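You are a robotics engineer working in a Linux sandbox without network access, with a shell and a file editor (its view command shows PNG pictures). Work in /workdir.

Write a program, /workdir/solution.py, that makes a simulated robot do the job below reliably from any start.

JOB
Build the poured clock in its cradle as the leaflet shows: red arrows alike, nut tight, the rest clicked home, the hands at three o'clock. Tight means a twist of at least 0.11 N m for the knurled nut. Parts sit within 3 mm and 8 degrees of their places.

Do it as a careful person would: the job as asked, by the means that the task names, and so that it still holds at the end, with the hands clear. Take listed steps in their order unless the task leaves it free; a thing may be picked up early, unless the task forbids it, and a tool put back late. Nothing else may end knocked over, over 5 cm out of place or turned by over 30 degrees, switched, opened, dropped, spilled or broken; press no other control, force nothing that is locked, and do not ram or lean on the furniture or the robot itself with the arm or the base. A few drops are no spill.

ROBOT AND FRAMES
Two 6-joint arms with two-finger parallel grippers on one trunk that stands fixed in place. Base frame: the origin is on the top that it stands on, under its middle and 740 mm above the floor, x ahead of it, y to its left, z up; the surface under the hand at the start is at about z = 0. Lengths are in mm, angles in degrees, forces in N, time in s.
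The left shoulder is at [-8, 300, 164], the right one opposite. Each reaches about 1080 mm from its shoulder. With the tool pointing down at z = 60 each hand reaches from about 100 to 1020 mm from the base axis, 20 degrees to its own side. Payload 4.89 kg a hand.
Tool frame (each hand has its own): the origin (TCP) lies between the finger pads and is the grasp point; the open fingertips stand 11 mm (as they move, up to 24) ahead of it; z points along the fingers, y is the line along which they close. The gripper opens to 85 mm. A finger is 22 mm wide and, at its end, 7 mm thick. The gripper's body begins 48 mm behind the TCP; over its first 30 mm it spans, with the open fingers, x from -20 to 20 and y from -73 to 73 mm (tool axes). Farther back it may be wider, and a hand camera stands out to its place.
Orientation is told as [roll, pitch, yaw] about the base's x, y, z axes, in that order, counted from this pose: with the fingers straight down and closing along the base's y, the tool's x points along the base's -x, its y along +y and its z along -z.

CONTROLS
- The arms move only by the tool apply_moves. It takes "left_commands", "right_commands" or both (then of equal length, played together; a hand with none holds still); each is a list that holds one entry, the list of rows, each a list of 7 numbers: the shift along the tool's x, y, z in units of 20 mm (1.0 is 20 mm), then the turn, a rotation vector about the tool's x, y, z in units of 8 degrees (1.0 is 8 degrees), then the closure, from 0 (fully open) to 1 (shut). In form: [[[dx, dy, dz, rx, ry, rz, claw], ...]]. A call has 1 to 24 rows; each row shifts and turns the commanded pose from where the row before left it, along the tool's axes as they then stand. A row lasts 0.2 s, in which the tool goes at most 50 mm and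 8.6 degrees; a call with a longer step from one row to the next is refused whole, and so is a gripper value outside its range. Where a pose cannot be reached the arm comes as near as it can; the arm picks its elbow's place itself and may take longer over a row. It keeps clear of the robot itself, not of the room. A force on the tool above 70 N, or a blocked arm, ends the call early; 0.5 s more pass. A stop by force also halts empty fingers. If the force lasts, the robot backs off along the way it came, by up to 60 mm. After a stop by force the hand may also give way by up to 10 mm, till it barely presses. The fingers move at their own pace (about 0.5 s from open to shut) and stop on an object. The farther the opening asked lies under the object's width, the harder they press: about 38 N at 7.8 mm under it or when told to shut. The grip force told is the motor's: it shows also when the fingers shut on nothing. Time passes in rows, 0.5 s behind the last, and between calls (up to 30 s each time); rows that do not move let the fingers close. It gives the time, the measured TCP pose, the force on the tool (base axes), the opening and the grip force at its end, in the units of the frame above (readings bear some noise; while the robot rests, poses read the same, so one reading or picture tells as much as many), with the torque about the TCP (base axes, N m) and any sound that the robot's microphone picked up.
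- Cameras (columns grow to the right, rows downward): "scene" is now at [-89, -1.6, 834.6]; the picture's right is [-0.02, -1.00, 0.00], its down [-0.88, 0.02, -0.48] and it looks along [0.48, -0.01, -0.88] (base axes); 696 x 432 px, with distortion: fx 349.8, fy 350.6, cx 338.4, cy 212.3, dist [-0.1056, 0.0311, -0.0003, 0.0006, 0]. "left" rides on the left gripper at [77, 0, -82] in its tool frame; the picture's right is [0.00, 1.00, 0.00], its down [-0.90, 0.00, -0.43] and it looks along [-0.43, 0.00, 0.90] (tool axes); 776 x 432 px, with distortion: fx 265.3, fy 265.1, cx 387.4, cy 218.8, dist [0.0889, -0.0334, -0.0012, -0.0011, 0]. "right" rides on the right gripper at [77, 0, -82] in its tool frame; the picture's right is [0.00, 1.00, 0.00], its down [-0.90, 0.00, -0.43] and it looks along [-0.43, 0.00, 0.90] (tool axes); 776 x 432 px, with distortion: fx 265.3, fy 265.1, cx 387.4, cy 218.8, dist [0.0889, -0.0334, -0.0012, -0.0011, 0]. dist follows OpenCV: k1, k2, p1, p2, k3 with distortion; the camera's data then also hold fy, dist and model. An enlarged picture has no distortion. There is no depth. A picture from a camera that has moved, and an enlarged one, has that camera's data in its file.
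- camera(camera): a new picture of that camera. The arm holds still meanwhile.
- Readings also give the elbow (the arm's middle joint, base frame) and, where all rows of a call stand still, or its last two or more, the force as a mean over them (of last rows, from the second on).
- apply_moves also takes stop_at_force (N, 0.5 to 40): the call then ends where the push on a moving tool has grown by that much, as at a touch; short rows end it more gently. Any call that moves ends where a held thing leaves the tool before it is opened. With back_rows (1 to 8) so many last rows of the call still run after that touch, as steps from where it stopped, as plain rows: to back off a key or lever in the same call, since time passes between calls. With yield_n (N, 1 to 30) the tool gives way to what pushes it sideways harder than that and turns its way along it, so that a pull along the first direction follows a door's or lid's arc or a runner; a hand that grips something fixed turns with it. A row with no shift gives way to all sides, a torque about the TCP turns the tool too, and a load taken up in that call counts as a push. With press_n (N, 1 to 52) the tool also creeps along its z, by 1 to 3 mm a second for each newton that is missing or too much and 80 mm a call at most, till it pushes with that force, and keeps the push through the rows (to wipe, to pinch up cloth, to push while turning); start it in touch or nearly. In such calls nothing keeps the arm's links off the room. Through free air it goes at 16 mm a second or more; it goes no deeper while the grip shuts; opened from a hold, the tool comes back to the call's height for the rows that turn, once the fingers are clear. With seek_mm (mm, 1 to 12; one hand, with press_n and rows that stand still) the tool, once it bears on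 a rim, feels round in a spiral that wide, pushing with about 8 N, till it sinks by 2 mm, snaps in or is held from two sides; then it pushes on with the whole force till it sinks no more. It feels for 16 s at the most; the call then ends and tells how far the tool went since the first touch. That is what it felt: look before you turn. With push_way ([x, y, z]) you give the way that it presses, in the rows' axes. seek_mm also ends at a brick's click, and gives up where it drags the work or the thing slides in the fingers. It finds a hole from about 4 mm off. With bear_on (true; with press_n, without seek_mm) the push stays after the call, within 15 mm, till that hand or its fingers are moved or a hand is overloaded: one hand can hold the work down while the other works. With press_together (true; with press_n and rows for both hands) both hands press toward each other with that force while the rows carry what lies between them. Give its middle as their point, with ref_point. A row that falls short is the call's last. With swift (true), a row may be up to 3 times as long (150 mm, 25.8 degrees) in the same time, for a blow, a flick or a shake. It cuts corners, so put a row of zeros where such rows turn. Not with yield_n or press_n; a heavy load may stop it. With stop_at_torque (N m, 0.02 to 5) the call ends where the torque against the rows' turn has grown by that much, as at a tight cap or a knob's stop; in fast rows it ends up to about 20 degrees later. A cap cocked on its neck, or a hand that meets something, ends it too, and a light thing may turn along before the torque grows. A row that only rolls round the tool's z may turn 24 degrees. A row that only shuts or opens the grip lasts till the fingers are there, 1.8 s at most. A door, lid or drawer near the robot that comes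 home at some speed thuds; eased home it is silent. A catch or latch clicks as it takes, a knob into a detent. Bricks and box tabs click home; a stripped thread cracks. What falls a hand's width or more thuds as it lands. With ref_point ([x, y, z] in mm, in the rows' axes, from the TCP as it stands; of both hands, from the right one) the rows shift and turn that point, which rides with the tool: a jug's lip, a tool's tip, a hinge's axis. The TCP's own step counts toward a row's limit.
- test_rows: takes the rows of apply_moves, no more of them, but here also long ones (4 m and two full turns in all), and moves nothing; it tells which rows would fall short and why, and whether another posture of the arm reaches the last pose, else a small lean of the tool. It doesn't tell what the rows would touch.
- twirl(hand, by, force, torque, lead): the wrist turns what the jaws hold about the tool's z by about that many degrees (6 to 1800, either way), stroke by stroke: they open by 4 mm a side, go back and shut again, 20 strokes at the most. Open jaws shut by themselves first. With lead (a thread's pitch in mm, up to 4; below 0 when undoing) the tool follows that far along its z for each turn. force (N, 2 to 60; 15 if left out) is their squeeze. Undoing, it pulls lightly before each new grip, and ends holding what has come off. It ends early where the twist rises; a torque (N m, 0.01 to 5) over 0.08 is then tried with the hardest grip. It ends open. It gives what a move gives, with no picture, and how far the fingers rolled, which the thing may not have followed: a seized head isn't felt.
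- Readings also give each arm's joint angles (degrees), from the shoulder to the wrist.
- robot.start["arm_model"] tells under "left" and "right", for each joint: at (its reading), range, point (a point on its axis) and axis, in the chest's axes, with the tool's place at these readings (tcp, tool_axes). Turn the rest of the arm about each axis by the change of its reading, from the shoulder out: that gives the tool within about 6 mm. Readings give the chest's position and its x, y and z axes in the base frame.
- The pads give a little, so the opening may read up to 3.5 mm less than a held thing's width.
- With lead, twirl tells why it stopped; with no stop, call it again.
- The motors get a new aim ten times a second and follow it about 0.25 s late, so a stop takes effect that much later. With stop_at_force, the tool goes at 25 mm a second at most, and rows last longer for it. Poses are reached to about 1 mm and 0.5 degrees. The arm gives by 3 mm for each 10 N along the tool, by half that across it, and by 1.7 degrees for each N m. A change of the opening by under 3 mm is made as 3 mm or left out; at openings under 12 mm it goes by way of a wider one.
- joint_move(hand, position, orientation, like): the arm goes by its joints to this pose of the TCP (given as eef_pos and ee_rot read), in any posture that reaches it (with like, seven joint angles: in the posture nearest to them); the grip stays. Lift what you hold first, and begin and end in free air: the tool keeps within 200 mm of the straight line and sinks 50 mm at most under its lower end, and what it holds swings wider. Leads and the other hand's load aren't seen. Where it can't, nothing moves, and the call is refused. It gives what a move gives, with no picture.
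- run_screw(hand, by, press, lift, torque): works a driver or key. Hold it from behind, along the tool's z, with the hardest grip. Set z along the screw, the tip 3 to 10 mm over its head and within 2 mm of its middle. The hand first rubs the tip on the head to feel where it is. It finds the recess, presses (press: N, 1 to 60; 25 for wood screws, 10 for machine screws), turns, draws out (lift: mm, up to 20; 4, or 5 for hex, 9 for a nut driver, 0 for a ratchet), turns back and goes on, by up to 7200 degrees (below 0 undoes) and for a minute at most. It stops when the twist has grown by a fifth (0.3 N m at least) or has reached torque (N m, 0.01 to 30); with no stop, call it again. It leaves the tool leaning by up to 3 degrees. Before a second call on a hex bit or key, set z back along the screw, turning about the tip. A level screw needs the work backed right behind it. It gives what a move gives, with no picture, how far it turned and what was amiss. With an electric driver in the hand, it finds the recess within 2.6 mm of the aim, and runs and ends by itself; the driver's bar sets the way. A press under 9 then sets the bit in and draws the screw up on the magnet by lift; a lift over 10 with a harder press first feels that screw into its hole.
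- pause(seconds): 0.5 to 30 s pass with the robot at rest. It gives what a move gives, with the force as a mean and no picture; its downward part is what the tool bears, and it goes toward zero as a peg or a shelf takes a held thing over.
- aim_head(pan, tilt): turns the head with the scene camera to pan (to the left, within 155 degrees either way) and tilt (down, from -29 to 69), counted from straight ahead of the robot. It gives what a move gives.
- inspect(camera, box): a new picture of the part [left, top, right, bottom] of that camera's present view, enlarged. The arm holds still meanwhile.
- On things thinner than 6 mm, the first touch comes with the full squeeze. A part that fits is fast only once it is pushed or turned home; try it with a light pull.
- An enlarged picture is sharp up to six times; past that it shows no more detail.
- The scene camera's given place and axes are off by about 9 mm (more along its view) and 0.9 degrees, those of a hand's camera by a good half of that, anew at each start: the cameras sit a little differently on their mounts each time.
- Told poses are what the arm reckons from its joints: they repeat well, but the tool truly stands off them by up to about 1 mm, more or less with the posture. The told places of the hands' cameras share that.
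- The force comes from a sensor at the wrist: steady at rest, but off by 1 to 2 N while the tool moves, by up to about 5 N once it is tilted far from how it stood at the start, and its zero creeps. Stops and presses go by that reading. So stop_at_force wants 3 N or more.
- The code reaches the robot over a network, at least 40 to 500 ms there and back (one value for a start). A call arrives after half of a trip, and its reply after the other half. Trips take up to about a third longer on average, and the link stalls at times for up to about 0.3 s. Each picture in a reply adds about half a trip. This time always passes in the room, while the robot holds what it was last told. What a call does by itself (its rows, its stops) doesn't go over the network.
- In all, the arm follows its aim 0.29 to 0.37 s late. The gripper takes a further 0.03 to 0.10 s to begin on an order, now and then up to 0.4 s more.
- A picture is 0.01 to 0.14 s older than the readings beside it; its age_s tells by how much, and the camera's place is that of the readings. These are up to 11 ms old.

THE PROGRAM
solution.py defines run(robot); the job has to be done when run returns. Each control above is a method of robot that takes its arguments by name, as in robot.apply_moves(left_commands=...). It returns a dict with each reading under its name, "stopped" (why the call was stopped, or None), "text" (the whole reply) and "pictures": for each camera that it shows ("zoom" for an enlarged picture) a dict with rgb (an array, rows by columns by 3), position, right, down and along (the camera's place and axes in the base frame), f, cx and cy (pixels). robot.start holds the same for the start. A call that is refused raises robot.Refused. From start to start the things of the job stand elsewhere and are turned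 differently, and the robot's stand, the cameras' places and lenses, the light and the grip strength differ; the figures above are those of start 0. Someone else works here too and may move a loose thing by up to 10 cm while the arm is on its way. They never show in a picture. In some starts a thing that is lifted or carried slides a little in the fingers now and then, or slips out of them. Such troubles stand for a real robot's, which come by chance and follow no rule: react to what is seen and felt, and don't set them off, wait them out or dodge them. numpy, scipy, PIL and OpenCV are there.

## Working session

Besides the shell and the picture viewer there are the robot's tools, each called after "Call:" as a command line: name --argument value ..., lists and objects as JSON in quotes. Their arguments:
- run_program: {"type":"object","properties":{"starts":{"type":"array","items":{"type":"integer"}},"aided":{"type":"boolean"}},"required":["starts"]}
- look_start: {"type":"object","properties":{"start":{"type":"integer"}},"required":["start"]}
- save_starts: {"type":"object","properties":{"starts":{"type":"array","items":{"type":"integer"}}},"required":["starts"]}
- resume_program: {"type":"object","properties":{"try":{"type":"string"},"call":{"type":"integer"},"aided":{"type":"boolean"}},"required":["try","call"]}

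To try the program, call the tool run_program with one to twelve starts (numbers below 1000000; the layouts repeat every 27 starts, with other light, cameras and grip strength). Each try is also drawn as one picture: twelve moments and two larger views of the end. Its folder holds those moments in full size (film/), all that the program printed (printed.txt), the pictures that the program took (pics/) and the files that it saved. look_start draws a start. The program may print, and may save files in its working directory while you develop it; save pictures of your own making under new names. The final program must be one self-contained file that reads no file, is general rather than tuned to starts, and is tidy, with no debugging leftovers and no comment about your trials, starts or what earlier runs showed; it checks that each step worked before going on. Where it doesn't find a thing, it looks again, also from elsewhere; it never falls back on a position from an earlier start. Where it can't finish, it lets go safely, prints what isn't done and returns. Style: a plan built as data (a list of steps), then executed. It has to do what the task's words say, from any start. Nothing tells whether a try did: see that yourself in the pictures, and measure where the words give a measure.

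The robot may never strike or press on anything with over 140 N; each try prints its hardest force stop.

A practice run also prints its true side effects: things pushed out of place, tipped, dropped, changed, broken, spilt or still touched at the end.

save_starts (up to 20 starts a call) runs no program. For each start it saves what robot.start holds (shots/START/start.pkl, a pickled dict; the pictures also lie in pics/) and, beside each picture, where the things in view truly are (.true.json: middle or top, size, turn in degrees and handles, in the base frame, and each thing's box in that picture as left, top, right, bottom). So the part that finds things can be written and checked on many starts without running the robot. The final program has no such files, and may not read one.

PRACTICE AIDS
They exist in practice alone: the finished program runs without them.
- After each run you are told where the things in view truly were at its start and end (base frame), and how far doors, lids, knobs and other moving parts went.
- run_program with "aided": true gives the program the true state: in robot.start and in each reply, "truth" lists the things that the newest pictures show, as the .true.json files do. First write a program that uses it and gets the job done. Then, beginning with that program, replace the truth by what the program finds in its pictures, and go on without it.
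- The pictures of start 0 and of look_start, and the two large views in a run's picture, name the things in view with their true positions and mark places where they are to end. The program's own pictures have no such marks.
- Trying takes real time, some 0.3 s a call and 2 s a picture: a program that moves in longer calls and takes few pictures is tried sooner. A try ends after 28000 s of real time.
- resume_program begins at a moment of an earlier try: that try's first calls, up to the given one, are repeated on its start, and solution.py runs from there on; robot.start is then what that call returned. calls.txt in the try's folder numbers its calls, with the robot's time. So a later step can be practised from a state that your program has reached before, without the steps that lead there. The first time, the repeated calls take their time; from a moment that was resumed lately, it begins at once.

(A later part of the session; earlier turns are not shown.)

Call:
run_program --starts '[0]'

```text
start 0: the program ran to its end; ended at 0 s after 0 calls; force stops 0; side effects: none; picture: runs/023_start0/film.png
truly, at the start (base frame, mm): clock movement middle [157.0, 144.0, 28.0], turned -74.0 degrees; poured clock face middle [344.0, 283.0, 65.0], turned -11.0 degrees; dial washer middle [360.0, -265.0, 14.0], turned -90.0 degrees; knurled nut middle [352.0, -312.0, 4.0], turned -61.0 degrees; large hour marker middle [408.0, -332.0, 8.0], turned -133.0 degrees; large hour marker middle [106.0, 6.0, 8.0], turned 92.0 degrees; large hour marker middle [109.0, -186.0, 8.0], turned -10.0 degrees; large hour marker middle [306.0, -119.0, 8.0], turned 106.0 degrees; small hour marker middle [52.0, -119.0, 7.0], turned -35.0 degrees; small hour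 marker middle [297.0, -48.0, 16.0], turned -110.0 degrees; small hour marker middle [158.0, -154.0, 7.0], turned -91.0 degrees; small hour marker middle [191.0, -95.0, 7.0], turned 126.0 degrees; small hour marker middle [362.0, -397.0, 7.0], turned 146.0 degrees; small hour marker middle [461.0, -187.0, 7.0], turned -142.0 degrees; small hour marker middle [457.0, -31.0, 7.0], turned 172.0 degrees; small hour marker middle [306.0, -367.0, 7.0], turned 0.0 degrees
truly, at the end (base frame, mm): clock movement middle [157.0, 144.0, 28.0], turned -74.0 degrees; poured clock face middle [344.0, 283.0, 65.0], turned -11.0 degrees; dial washer middle [360.0, -265.0, 14.0], turned -90.0 degrees; knurled nut middle [352.0, -312.0, 4.0], turned -61.0 degrees; large hour marker middle [408.0, -332.0, 8.0], turned -133.0 degrees; large hour marker middle [106.0, 6.0, 8.0], turned 92.0 degrees; large hour marker middle [109.0, -186.0, 8.0], turned -10.0 degrees; large hour marker middle [306.0, -119.0, 8.0], turned 106.0 degrees; small hour marker middle [52.0, -119.0, 7.0], turned -35.0 degrees; small hour marker middle [297.0, -48.0, 16.0], turned -110.0 degrees; small hour marker middle [158.0, -154.0, 7.0], turned -91.0 degrees; small hour marker middle [191.0, -95.0, 7.0], turned 126.0 degrees; small hour marker middle [362.0, -397.0, 7.0], turned 146.0 degrees; small hour marker middle [461.0, -187.0, 7.0], turned -142.0 degrees; small hour marker middle [457.0, -31.0, 7.0], turned 172.0 degrees; small hour marker middle [306.0, -367.0, 7.0], turned 0.0 degrees

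Traceback (most recent call last):
  File "solution.py", line 2348, in run
    try: _run(p)
         ~~~~^^^
  File "solution.py", line 2337, in run
    save_state(b,i); log('STEP',i,robot.n,PLAN[i].words,f'real{_time.time()-robot.t0:.0f}')
                     ~~~^^^^^^^^^^^^^^^^^^^^^^^^^^^^^^^^^^^^^^^^^^^^^^^^^^^^^^^^^^^^^^^^^^^
  File "solution.py", line 2258, in log
    def log(*a): print(*a,file=_L,flush=True)
                 ~~~~~^^^^^^^^^^^^^^^^^^^^^^^
TypeError: print() got an unexpected keyword argument 'file'

real 0 s
```

```bash
cd /workdir; wc -l src/*.py dev/*.py dev/*.sh; cat dev/mk.sh dev/proxy_head.py dev/full.py dev/proxy_tail.py dev/spy.py dev/x1.py dev/lg.sh
```

```text
    30 src/00_head.py
    17 src/05_const.py
   113 src/10_geom.py
    70 src/15_arm.py
    66 src/20_parts.py
   153 src/25_room.py
    44 src/26_hand.py
    66 src/30_view.py
    79 src/32_fit.py
   151 src/33_outline.py
    97 src/34_find.py
   191 src/35_spot.py
   205 src/40_rig.py
   220 src/45_scout.py
   215 src/50_plan.py
   212 src/55_handle.py
   111 src/58_face.py
   208 src/60_build.py
    63 dev/data.py
    17 dev/e1.py
    22 dev/e10.py
    13 dev/e11.py
    36 dev/e12.py
    38 dev/e13.py
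    27 dev/e14.py
    14 dev/e15.py
    39 dev/e2.py
    32 dev/e3.py
    14 dev/e4.py
    31 dev/e5.py
    56 dev/e6.py
    19 dev/e7.py
    34 dev/e8.py
    28 dev/e9.py
    40 dev/fit_test.py
    46 dev/full.py
    50 dev/id_test.py
     9 dev/layouts.py
    56 dev/lib0.py
    12 dev/map.py
    14 dev/mont.py
    28 dev/plan_test.py
    19 dev/plate_test.py
    35 dev/proxy.py
    29 dev/proxy_head.py
     6 dev/proxy_tail.py
     7 dev/snaps.py
    13 dev/spy.py
    18 dev/vis0.py
    53 dev/x0.py
     7 dev/x1.py
     5 dev/build.sh
     3 dev/lg.sh
     4 dev/mk.sh
  3185 total
#!/bin/bash
# mk.sh ["python dict args for CFG"] [extra files] : dev build of the whole program
cd /workdir; echo "CFG=dict($1)" > tmp/cfg.py; shift
cat src/*.py dev/x1.py dev/proxy_head.py dev/spy.py dev/full.py "$@" tmp/cfg.py dev/proxy_tail.py > solution.py; python3 -m py_compile solution.py
import pickle as _pk, time as _time, traceback as _tb
_L=open('log.txt','w')
def log(*a): print(*a,file=_L,flush=True)
def _r(x): return '['+' '.join(f'{v:.1f}' for v in x)+']'
class Proxy:
    def __init__(s,robot):
        s._r=robot; s.Refused=robot.Refused; s.start=robot.start; s.n=0; s._f=open('calls.pkl','wb'); s.truth=robot.start.get('truth'); s.t0=_time.time()
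        s.known={(t['name'],tuple(t['centre'])):t for t in s.truth or []}
        _pk.dump(robot.start,s._f)
    def __getattr__(s,name):
        def f(**kw):
            s.n+=1
            try: o=getattr(s._r,name)(**kw)
            except s.Refused as e:
                log(s.n,name,'REFUSED',e); _pk.dump((s.n,name,kw,('refused',str(e))),s._f); s._f.flush(); raise
            lite=dict(o); lite['pictures']={k:{a:b for a,b in p.items() if a!='rgb'} for k,p in o.get('pictures',{}).items()}
            _pk.dump((s.n,name,kw,lite),s._f); s._f.flush()
            if o.get('truth'): s.truth=o['truth']; s.known.update({(t['name'],tuple(t['centre'])):t for t in s.truth})
            hands=[h for h in ('left','right') if h+'_commands' in kw or kw.get('hand')==h] or (['left','right'] if name=='pause' else [])
            opt={k:v for k,v in kw.items() if not k.endswith('_commands') and k!='box'}
            t=f"{s.n} {name[:5]} t={o.get('time_s','')} {opt or ''}"
            if 'time_s' in o:
                for h in hands:
                    t+=f" {h[0].upper()}{len(kw[h+'_commands'][0]) if h+'_commands' in kw else ''} p{_r(o[h+'_eef_pos'])} r{_r(o[h+'_ee_rot'])} F{_r(o.get(h+'_mean force',o[h+'_force']))} g{o[h+'_finger_gap']}/{o[h+'_finger_force']:.0f}"
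            known=('time_s','left_','right_','chest ','head pan','right joints allow','left joints allow','truth')
            extra=[l for l in o['text'].split('\n') if not l.startswith(known)] if name not in('inspect','camera') else []
            log(t,'|'.join(extra)[:400])
            return o
        return f
# ---- dev wrapper: checkpoints before each step, resuming, notes in the log
import sys as _sys, types as _types, io as _io
_mod=_types.ModuleType('sol'); _sys.modules['sol']=_mod
for _n,_c in list(globals().items()):
    if isinstance(_c,type) and _c.__module__==Pose.__module__ or isinstance(_c,type) and _c.__module__=='sol': _c.__module__='sol'; setattr(_mod,_n,_c)
    elif isinstance(_c,type) and _n in ('Arm Kind Solid Thing Room View Plan Patch Blob Sweep Rig Scout Hold Grip Planner Seats Handler Builder').split(): _c.__module__='sol'; setattr(_mod,_n,_c)
def _ids(): return {k.name:k for k in SMALL_KINDS+[HOUR_HAND,MINUTE_HAND,MOVEMENT]}
def save_state(b,i):
    r=b.rig.robot
    class P(_pk.Pickler):
        def persistent_id(s,o): return 'robot' if o is r else o.name if isinstance(o,Kind) else None
    with open(f'cp_{r.n}.pkl','wb') as f: P(f).dump((b,i,r.n))
def load_state(robot,path):
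    class U(_pk.Unpickler):
        def persistent_load(s,k): return robot if k=='robot' else _ids()[k]
    b,i,robot.n=U(open(path,'rb')).load(); return b,i
def _wrap(cls,name,show=lambda *a,**k:'',out=None):
    f=getattr(cls,name)
    def g(self,*a,**k):
        t0=_time.time(); log('>>',name,show(*a,**k)); r=f(self,*a,**k)
        if out: log('<<',name,out(r),f'{_time.time()-t0:.0f}s')
        return r
    setattr(cls,name,g)
def _t(t,*a,**k): return t and f'{t.kind.name} {_r(t.middle)} t{t.tilt:.0f} b{bearing(t.pose.R[:,2]) if t.tilt>9 else t.pose.yaw:.0f} fit{t.fit:.2f}'
_wrap(Scout,'examine',_t,_t); _wrap(Scout,'search',lambda k:k.name); _wrap(Scout,'still_there',out=str); _wrap(Scout,'find_face',out=lambda f:f'{_r(f.p)} {f.yaw:.1f}')
_wrap(Handler,'grasp',lambda h,t,g:f'{h} {_t(t)} w{g.hold.width:.1f} gap{g.gap:.0f} skew{g.hold.cost:.1f} lean{lean_of(-g.pose.R[:,2]):.0f} held{_r(g.held.p)} at{_r(g.pose.p)}')
for _n in ('set_aside','work_free'): _wrap(Handler,_n,_t,str)
for _n in ('hand_over','put_down'): _wrap(Handler,_n,str)
_wrap(Handler,'insert',out=lambda p:_r(p.p)); _wrap(Builder,'feel_top',out=lambda r:f'{r[1]:.1f}')
_print=print
def print(*a): log('!!',*a); _SAID.append(' '.join(map(str,a)))
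_SAID=[]
def run(robot):
    global print
    cfg=dict(resume=None,stop=99,patch=None); cfg.update(globals().get('CFG',{}))
    b,i=load_state(robot,cfg['resume']) if cfg['resume'] else (Builder(robot),0)
    if cfg['patch']: cfg['patch'](b)
    try:
        for i in range(i,min(len(PLAN),cfg['stop'])):
            save_state(b,i); log('STEP',i,robot.n,PLAN[i].words,f'real{_time.time()-robot.t0:.0f}')
            if not carry_out(b,PLAN[i]): _SAID.append(f'GAVE UP at {i}'); break
        else: save_state(b,i+1); _SAID.append('DONE')
        if b.room and i>3:
            c=at_height(b.room.cradle.p,75); h,_=b.scout.stand_over(c,[vec(45,0,150)]); snap(b.rig,'end',h,c,1.4); b.stand_back()
    finally:
        print=_print; print(' | '.join(s.split(': ')[-1][:45] for s in _SAID)[-330:])
_run=run
def run(robot):
    p=Proxy(robot)
    try: _run(p)
    except Exception: log(_tb.format_exc()); print(_tb.format_exc()[-900:])
    print('real',round(_time.time()-p.t0),'s')
# ---- records what identify is given, for offline work
_identify=identify; _look=Rig.look; _ID=[]; _RB=[None]
def _spy_look(self,*a,**k):
    v=_look(self,*a,**k); v.n=self.robot.n; _RB[0]=self.robot; return v
Rig.look=_spy_look
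def identify(room,views,blob):
    t0=_time.time(); t=_identify(room,views,blob)
    _ID.append(dict(views=[(v.n,v.camera.p,v.camera.R,v.focal,v.centre) for v in views],point=blob.point,kinds=[k.name for k in blob.kinds],yaws=blob.yaws,
        rack=(room.rack.p,room.rack.R),cradle=(room.cradle.p,room.cradle.R),face=room.face and (room.face.p,room.face.R),truth=_RB[0].truth,
        out=t and (t.kind.name,t.pose.p,t.pose.R,t.fit)))
    _pk.dump(_ID,open('ident.pkl','wb'))
    log('ID',len(views),t and f'{t.kind.name} {t.fit:.2f} {_r(t.middle)} tilt{t.tilt:.0f}' or _r(blob.point),f'{_time.time()-t0:.1f}s')
    return t
def truth(robot,name):
    return [t for t in robot.known.values() if t['name']==name]
def snap(rig,tag,cam,point=None,zoom=1.0):
    v=rig.look(cam,point,zoom); log('SNAP',tag,rig.robot.n)
    cv2.imwrite(f'snap_{rig.robot.n:03d}_{tag}.jpg',v.rgb[:,:,::-1])
    _pk.dump((v.rgb,v.camera.p,v.camera.R,v.focal,v.centre,{h:(rig.pose(h).p,rig.pose(h).R,rig.gap(h)) for h in HANDS}),open(f'snap_{rig.robot.n:03d}_{tag}.pkl','wb'))
    return v
#!/bin/bash
# lg.sh DIR [width] : the log without noise
grep -v -e SNAP -e inspe -e test_ -e '^left_' -e '^right_' -e '^chest' -e '^head' -e '^truth' -e '^stopped in' -e '^None' $1/log.txt | sed -e "s/the force on the tool changed by as much as was asked; the commanded pose now lies on the row's line, as far along as the tool got/TOUCH/" -e "s/stop_at_force/saf/" | cut -c1-${2:-300}
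```

```bash
cd /workdir; cat src/00_head.py src/05_const.py src/10_geom.py src/15_arm.py src/20_parts.py src/25_room.py src/26_hand.py
```

```text
"""Builds the poured clock in its cradle with two arms and their hand cameras.

Lengths are in mm, angles in degrees, forces in N; positions are in the base frame unless told otherwise.
"""
import heapq
import re
from contextlib import suppress
from dataclasses import dataclass, replace
from functools import lru_cache
from itertools import count as counter, islice, product

import cv2
import numpy as np
from scipy.optimize import least_squares
from scipy.spatial.transform import Rotation

HANDS = ("left", "right")
OTHER = {"left": "right", "right": "left"}
SIDE = {"left": 1.0, "right": -1.0}
UP = np.array([0.0, 0.0, 1.0])


class Trouble(Exception):
    """Something did not work; the step may be tried again."""


class Lost(Trouble):
    """A part has left the fingers."""


FULL_GAP = 85.2
TRAVEL_HEIGHT = 145.0

RACK_TOP = 14.0
RACK_HOLE_RADIUS = 3.8
RACK_HOLES = np.array([(x, y, 0.0) for x in (-40, 0, 40) for y in (-60, -20, 20, 60)])


PEG = 7.0
FACE_RADIUS, FACE_THICKNESS, FACE_TOP = 100.0, 9.0, 69.0
RING_RADIUS, SOCKET_RADIUS = 5.7, 3.2
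SOCKETS = 80.0 * np.array([(np.cos(a), -np.sin(a), 0.0) for a in np.radians(np.arange(0, 360, 30))])


PLATE_RADIUS, PLATE_TOP, NEST_FLOOR = 103.8, 9.0, 44.0
PAD = 22.0
CLOCK_ZONE = 125.0
# ---------------------------------------------------------------- geometry

def vec(*values):
    return np.array(values, float)


def norm(v):
    return float(np.linalg.norm(v))


def unit(v):
    return np.asarray(v, float) / np.linalg.norm(v)


def at_height(p, z):
    return vec(p[0], p[1], z)


def apart(a, b):
    """Distance as seen from above."""
    return float(np.hypot(a[0] - b[0], a[1] - b[1]))


def heading(angle):
    return vec(np.cos(np.radians(angle)), np.sin(np.radians(angle)), 0.0)


def bearing(v):
    return float(np.degrees(np.arctan2(v[1], v[0])))


def wrap(angle, period=360.0):
    return (angle + period / 2) % period - period / 2


def turn(axis, angle):
    return Rotation.from_rotvec(unit(axis) * np.radians(angle)).as_matrix()


def turn_between(a, b):
    """The rotation vector (degrees, in the axes of a) that takes frame a to frame b."""
    return Rotation.from_matrix(a.T @ b).as_rotvec(degrees=True)


def angle_about(axis, a, b):
    a, b = a - axis * (a @ axis), b - axis * (b @ axis)
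    return float(np.degrees(np.arctan2(np.cross(a, b) @ axis, a @ b)))


def lean_of(axis):
    """Angle between a direction and straight up."""
    return float(np.degrees(np.arccos(np.clip(axis[2], -1, 1))))


def tool_down(yaw):
    """Tool axes with the fingers straight down and the hand camera looking towards yaw."""
    return turn(UP, yaw) @ np.diag([-1.0, 1.0, -1.0])


def tool_axes(yaw, pitch=0.0):
    """As tool_down, with the gripper's body leaning towards yaw by pitch (away from it if negative)."""
    return turn(heading(yaw + 90), pitch) @ tool_down(yaw)


def lean_and_yaw(axes):
    """Splits tool axes into a rotation vector that leans the tool and the yaw before leaning."""
    back = -axes[:, 2]
    lean = unit(np.cross(UP, back) + 1e-9 * heading(0)) * lean_of(back)
    return lean, bearing(-Rotation.from_rotvec(-lean, degrees=True).apply(axes[:, 0]))


@dataclass
class Pose:
    p: np.ndarray
    R: np.ndarray

    def to_base(self, local):
        return np.asarray(local, float) @ self.R.T + self.p

    def to_local(self, points):
        return (np.asarray(points, float) - self.p) @ self.R

    def shifted(self, shift):
        return Pose(self.p + shift, self.R)

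    def turned(self, rotation, about):
        return Pose(about + rotation @ (self.p - about), rotation @ self.R)

    @property
    def yaw(self):
        return bearing(self.R[:, 0])


def flat_pose(centre, yaw):
    return Pose(np.asarray(centre, float), turn(UP, yaw))


def holding(local, point, axes):
    """The tool pose with these axes that puts a point of the tool on a point of the room."""
    return Pose(point - axes @ local, axes)


def between(start, end, share):
    change = Rotation.from_rotvec(turn_between(start.R, end.R) * share, degrees=True)
    return Pose(start.p + (end.p - start.p) * share, start.R @ change.as_matrix())


def nearest_on(path, pose):
    """The pose on a path's last stretches that lies nearest to a pose."""
    poses = [between(a, b, share) for a, b in zip(path[-4:], path[-4:][1:]) for share in np.linspace(0, 1, 41)]
    return min(poses, key=lambda on: norm(on.p - pose.p) + norm(turn_between(on.R, pose.R)))


# ---------------------------------------------------------------- arms

class Arm:
    """Kinematics of one arm, in the posture family that it starts in."""

    JOINTS = [0, 1, 3, 4, 5, 6]

    def __init__(self, model, chest):
        self.zero = np.array(model["at"])[self.JOINTS]
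        self.range = np.array(model["range"])[self.JOINTS]
        self.points = chest.to_base(np.array(model["point"])[self.JOINTS])
        self.axes = np.array([unit(a) for a in np.array(model["axis"])[self.JOINTS] @ chest.R.T])
        self.tool = Pose(chest.to_base(model["tcp"]), chest.R @ np.array(model["tool_axes"]).T)
        self.base = self.points[0]
        a6, a7 = self.axes[4], self.axes[5]
        along = np.linalg.lstsq(np.stack([a6, -a7], 1), self.points[5] - self.points[4], rcond=None)[0][0]
        self.wrist = self.points[4] + along * a6
        self.wrist_in_tool = self.tool.to_local(self.wrist)
        self.wrist_offset = along
        self.flip = np.sign(np.cross(self.axes[3], a7) @ a6)

    def solve(self, pose):
        """Joint angles for a tool pose, or None where it is out of reach."""
        a1, a2, a4, a5, a6, a7 = self.axes
        wrist = pose.to_base(self.wrist_in_tool)
        reach, offset = apart(wrist, self.base), (self.wrist - self.base) @ a2
        if reach < abs(offset) + 5:
            return None
        ahead = np.cross(a2, UP)
        now = np.arcsin(offset / reach) - np.arcsin(offset / apart(self.wrist, self.base))
        swing = bearing(wrist - self.base) - bearing(self.wrist - self.base) - np.degrees(now) * np.cross(ahead, a2)[2]
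        undo = turn(UP, -swing)
        wrist = self.base + undo @ (wrist - self.base)
        spin = undo @ pose.R @ self.tool.R.T
        cross = np.cross(a5, spin @ a7)
        if norm(cross) < 0.15:
            return None
        new6 = self.flip * unit(cross)
        flat = lambda v: v - a2 * (v @ a2)
        upper, fore = flat(self.points[2] - self.points[1]), flat(self.points[4] - self.points[2])
        goal = flat(wrist - self.wrist_offset * new6 - self.points[1])
        cosine = (goal @ goal - upper @ upper - fore @ fore) / (2 * norm(upper) * norm(fore))
        if abs(cosine) > 0.995:
            return None
        bend = np.degrees(np.arccos(cosine)) - angle_about(a4, upper, fore)
        lift = angle_about(a2, upper + turn(a4, bend) @ fore, goal)
        pitch = angle_about(a2, a6, new6)
        tip = angle_about(new6, turn(a2, pitch) @ a7, spin @ a7)
        roll = angle_about(spin @ a7, new6, spin @ a6)
        change = vec(swing * a1[2], lift, bend, (pitch - lift - bend) * (a5 @ a2), tip, roll)
        middle = self.range.mean(1)
        return middle + wrap(self.zero + change - middle)

    def room(self, pose):
        """Degrees left to the nearest joint limit; negative where the pose cannot be taken."""
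        q = self.solve(pose)
        return -1.0 if q is None else float(np.minimum(q - self.range[:, 0], self.range[:, 1] - q).min())

    def can_take(self, pose):
        """Whether a pose is in reach, with the wrist well away from the arm's own shoulder."""
        return apart(pose.to_base(self.wrist_in_tool), self.base) > 238 and self.room(pose) > 3

    def knuckles(self, pose):
        """Points along the joint at the forearm's end, which hangs low when the tool leans."""
        points, change = np.linspace(self.points[3], self.points[4], 3), self.solve(pose) - self.zero
        for i in (2, 1, 0):
            points = (points - self.points[i]) @ turn(self.axes[i], change[i]).T + self.points[i]
        return points


# ---------------------------------------------------------------- the parts

def circle(radius, count=36):
    angles = np.linspace(0, 2 * np.pi, count, endpoint=False)
    return radius * np.stack([np.cos(angles), np.sin(angles), np.zeros(count)], 1)


def lathe(*profile):
    return np.concatenate([circle(radius) + z * UP for radius, z in profile])


def slab(top, *edge):
    return np.array([(x, side * y, z) for x, y in edge for side in (-1, 1) for z in (0, top)], float)


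@dataclass(eq=False)
class Kind:
    """A kind of part, upright as in the clock: convex pieces, and round edges as (radius, height, side they face)."""

    name: str
    colour: str
    pieces: list
    rims: list
    width: float
    height: float
    tilts: tuple
    symmetry: int = 0
    count: int = 1

    @property
    def points(self):
        return np.concatenate(self.pieces)

    @property
    def middle(self):
        return (self.points.min(0) + self.points.max(0)) / 2

    @property
    def reach(self):
        return float(np.linalg.norm(self.points - self.middle, axis=1).max())


def marker(name, colour, radius, tilts, count):
    pieces = [lathe((radius, 0), (radius, 8.1), (radius - 1.4, 9.5)), lathe((3, 0), (3, -6), (2, -PEG))]
    rims = [(radius - 1.4, 9.5, 1), (radius, 0, -1), (2.5, 0.5 - PEG, -1)]
    return Kind(name, colour, pieces, rims, 2 * radius, 9.5, tilts, count=count)


def pointer(name, hole, tail, *blade):
    pieces = [lathe((8, 0), (8, 6.5)), slab(2, *blade), slab(2, (-18, tail), (0, tail))]
    return Kind(name, "white", pieces, [(8, 6.5, 1), (hole, 6.5, 1)], 16, 6.5, (0,), symmetry=1)


SMALL = marker("small marker", "silver", 6.5, (90, 0, 180, 60), 8)
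LARGE = marker("large marker", "gold", 9.0, (0, 90, 180, 45), 4)
NUT = Kind("nut", "gold", [lathe((9.8, 0), (9.8, 8))], [(4.2, 8, 1), (4.2, 0, -1)], 20, 8, (0, 90))
WASHER = Kind("washer", "silver", [lathe((12, 0), (12, 3))], [(4.2, 3, 1), (12, 3, 1)], 24, 3, (0, 22, 38))
CAP = Kind("cap", "gold", [lathe((6, 0), (6, 6), (5.5, 7.6), (4.2, 8.9), (2.2, 9.7), (0.1, 10))], [(1.8, 0, -1), (6, 0, -1)], 12, 10, (0, 90, 180))
HOUR_HAND = pointer("hour hand", 2.8, 4.0, (0, 3.3), (35, 7.5), (50, 0.6))
MINUTE_HAND = pointer("minute hand", 1.8, 3.6, (0, 3.2), (50, 5.5), (70, 0.8))
MOVEMENT = Kind("movement", "black", [slab(16, (-28, 27), (-27, 28), (27, 28), (28, 27)), lathe((3.9, 16), (3.9, 38)),
                                      lathe((2.6, 38), (2.6, 45)), lathe((1.7, 45), (1.7, 56.5))], [], 56, 16, (0,), symmetry=4)
STRANGER = Kind("other kit's cap", "gold", [lathe((8, 0), (8, 7), (7.3, 9), (5.6, 10.6), (3, 11.6), (0.1, 12))], [], 16, 12, (0,))
SMALL_KINDS = [SMALL, LARGE, NUT, WASHER, CAP, STRANGER]


# ---------------------------------------------------------------- the room

@dataclass(eq=False)
class Solid:
    """A prism along its frame's z: a box of these half sizes, widened all round by a radius."""

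    pose: Pose
    half: np.ndarray
    radius: float = 0.0

    @classmethod
    def box(cls, frame, *spans):
        spans = np.array(spans, float)
        return cls(Pose(frame.to_base(spans.mean(1)), frame.R), np.ptp(spans, axis=1) / 2)

    @classmethod
    def rod(cls, frame, x, y, radius, *span):
        return replace(cls.box(frame, (x, x), (y, y), span), radius=radius)

    @classmethod
    def round(cls, frame, piece):
        """The solid round a convex piece of a part."""
        low, high = piece.min(0), piece.max(0)
        if len(piece) >= len(circle(1)):
            return cls.rod(frame, 0, 0, high[0], low[2], high[2])
        return cls.box(frame, *zip(low, high))

    @property
    def top(self):
        return self.pose.p[2] + self.half[2]

    @property
    def corners(self):
        corners = np.array(list(product((-1, 1), repeat=3))) * self.half
        return self.pose.to_base((corners[:, None] + circle(self.radius, 16)).reshape(-1, 3))

    def distance(self, points):
        x, y, z = np.moveaxis(np.abs(self.pose.to_local(points)) - self.half, -1, 0)
        flat = np.hypot(np.maximum(x, 0), np.maximum(y, 0)) + np.minimum(np.maximum(x, y), 0) - self.radius
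        return np.hypot(np.maximum(flat, 0), np.maximum(z, 0)) + np.minimum(np.maximum(flat, z), 0)


def clearance(solids, points):
    """For each point, the distance to the nearest solid."""
    least = np.full(np.shape(points)[:-1], 1000.0)
    for solid in solids:
        least = np.minimum(least, solid.distance(points))
    return least


def clearances(solids, points, shifts, most=6.0):
    """For each shift of a cloud of points, its distance to the nearest solid, as far as that is under most."""
    middle = shifts.mean(0)
    spread, least = np.linalg.norm(shifts - middle, axis=1).max(), np.full(len(shifts), most)
    for solid in solids:
        close = points[solid.distance(points + middle) < spread + most]
        least = np.minimum(least, solid.distance(shifts[:, None] + close).min(1, initial=most))
    return least


def swept(solids, points, shift=0 * UP):
    """The least distance from any solid of points that are moved along a straight line."""
    return clearances(solids, points, np.linspace(0 * UP, shift, int(norm(shift) / 6) + 1)).min()


@dataclass(eq=False)
class Thing:
    """A loose part as last seen."""

    kind: Kind
    pose: Pose
    fit: float = 0.0
    sure: bool = False

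    @property
    def middle(self):
        return self.pose.to_base(self.kind.middle)

    @property
    def tilt(self):
        return lean_of(self.pose.R[:, 2])

    @property
    def foot(self):
        return float(self.pose.to_base(self.kind.points)[:, 2].min())

    @property
    def solids(self):
        return [Solid.round(self.pose, piece) for piece in self.kind.pieces]


class Room:
    """What stands on the table: floors that parts may lie on, walls that they may not, and the parts."""

    def __init__(self, rack, cradle, arms):
        rack, here = Pose(at_height(rack.p, 0), rack.R), flat_pose(np.zeros(3), 0)
        self.rack, self.cradle = rack, cradle
        self.face = None
        self.things = []
        self.table = Solid.box(here, (-2000, 2000), (-2000, 2000), (-50, 0))
        self.bars = [Solid.box(rack, (x - 14, x + 14), (y - 4, y + 4), (0, 12))
                     for x, y in ((95, 50), (95, 8), (145, 50), (145, -9.5), (95, -55))]
        self.stands = [Solid.box(rack, (-60, 60), (-80, 80), (0, RACK_TOP)), Solid.box(rack, (60, 170), (-75, 75), (0, 4)),
                       Solid.box(rack, (-60, 0), (-175, -80), (0, 4)), Solid.rod(cradle, 0, 0, PLATE_RADIUS, 0, PLATE_TOP)]
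        self.leaflet = Solid.box(Pose(cradle.to_base(vec(188, 0, 0)), cradle.R @ turn(heading(90), 36)),
                                 (0, 200), (-330, 330), (0, 330))
        self.robot = [Solid.rod(here, 0, 0, 52, 0, 900)] + [Solid.rod(here, *arm.base[:2], 77, 0, 200) for arm in arms]
        self.cradle_parts = ([Solid.box(cradle, (-34, 34), span, (0, top)) for span, top in (((-34, -16), 50), ((-16, 16), NEST_FLOOR), ((16, 34), 50))]
                             + [Solid.rod(cradle, *89 * heading(angle)[:2], 5, 0, 60) for angle in range(-15, 345, 60)]
                             + [Solid.rod(cradle, -30, y, 3.5, 0, 12) for y in (-62, 62)])
        self.fixed = []

    @property
    def floors(self):
        """Highest first."""
        return sorted([self.table, *self.stands, *self.bars], key=lambda solid: -solid.top)

    @property
    def walls(self):
        face = [Solid.rod(self.face, 0, 0, FACE_RADIUS, -FACE_THICKNESS, 0)] if self.face else []
        return [self.leaflet, *self.robot, *self.cradle_parts, *face, *self.fixed]

    @property
    def tall(self):
        return [self.leaflet]

    def within(self, point):
        """Whether a point lies in the part of the table where the job's parts can be."""
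        x, y, _ = self.cradle.to_local(point)
        return point[0] > -90 and x < 260 and -600 < y < 480

    def forget(self, thing):
        """Takes off the list whatever is noted at a part's place."""
        self.things = [other for other in self.things if norm(other.middle - thing.middle) > 8]

    def add(self, thing):
        self.forget(thing)
        self.things.append(thing)
        return thing

    def obstacles(self, but=None):
        return self.floors + self.walls + [solid for thing in self.things if thing is not but for solid in thing.solids]

    def level(self, point):
        """The height of the highest floor under a point."""
        return next(floor.top for floor in self.floors if floor.distance(at_height(point, floor.top - 0.5)) <= 0)

    def hides(self, view, point):
        """Whether a wall is in the line of sight to a point."""
        sight = point + unit(view.camera.p - point) * np.arange(0, 200, 3)[:, None]
        return clearance(self.walls, sight).min() < 1.5


def tip_ahead(gap):
    """How far the fingertips stand ahead of the TCP; they swing on links 57.5 mm long."""
    return float(np.sqrt(57.5 ** 2 - (gap / 2 - 5.7) ** 2) - 33)


def fingers(gap):
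    """Boxes round both fingers as spans along the tool's axes."""
    tip, inner = tip_ahead(gap), gap / 2
    sections = [(PAD / 2, 7, 0, 7), (PAD / 2, 12.5, 7, 30), (14, 21, 30, 38), (14, 31, 38, 57), (19.5, 14, 38, 57)]
    return [((-width, width), sorted((side * inner, side * (inner + thickness))), (tip - back, tip - front))
            for width, thickness, front, back in sections for side in (-1, 1)]


def body(gap):
    """Boxes round the rest of the gripper, its camera and the wrist."""
    links = 63 + 10 * gap / FULL_GAP
    return [((-20, 20), sorted((side * 12, side * (gap / 2 + 40))), (-48, min(tip_ahead(gap) - 57, -40))) for side in (-1, 1)] + [
        ((-20, 20), (-links, links), (-95, -48)), ((-40, 40), (-42, 42), (-160, -75)), ((-58, -35), (-25, 25), (-118, -73)),
        ((35, 100), (-23, 23), (-125, -74)), ((-50, 50), (-50, 50), (-290, -160))]


def skin(boxes, spacing):
    """Points all over the surface of boxes."""
    points = []
    for spans in boxes:
        grid = np.stack(np.meshgrid(*[np.linspace(a, b, int((b - a) / spacing) + 2) for a, b in spans]), -1)
        outer = np.ones(grid.shape[:3], bool)
        outer[1:-1, 1:-1, 1:-1] = False
        points.append(grid[outer])
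    return np.concatenate(points)


@lru_cache(maxsize=None)
def hand_skin(gap, spacing):
    """Points all over a hand, closer together on the fingers."""
    return np.concatenate([skin(fingers(gap), spacing), skin(body(gap), 3 * spacing)])


@lru_cache(maxsize=None)
def finger_skin(gap, width):
    """Points all over the fingers before they shut on a part, and on their tips once they have."""
    return np.concatenate([skin(fingers(gap), 4), skin(fingers(width)[:2], 4)])
```

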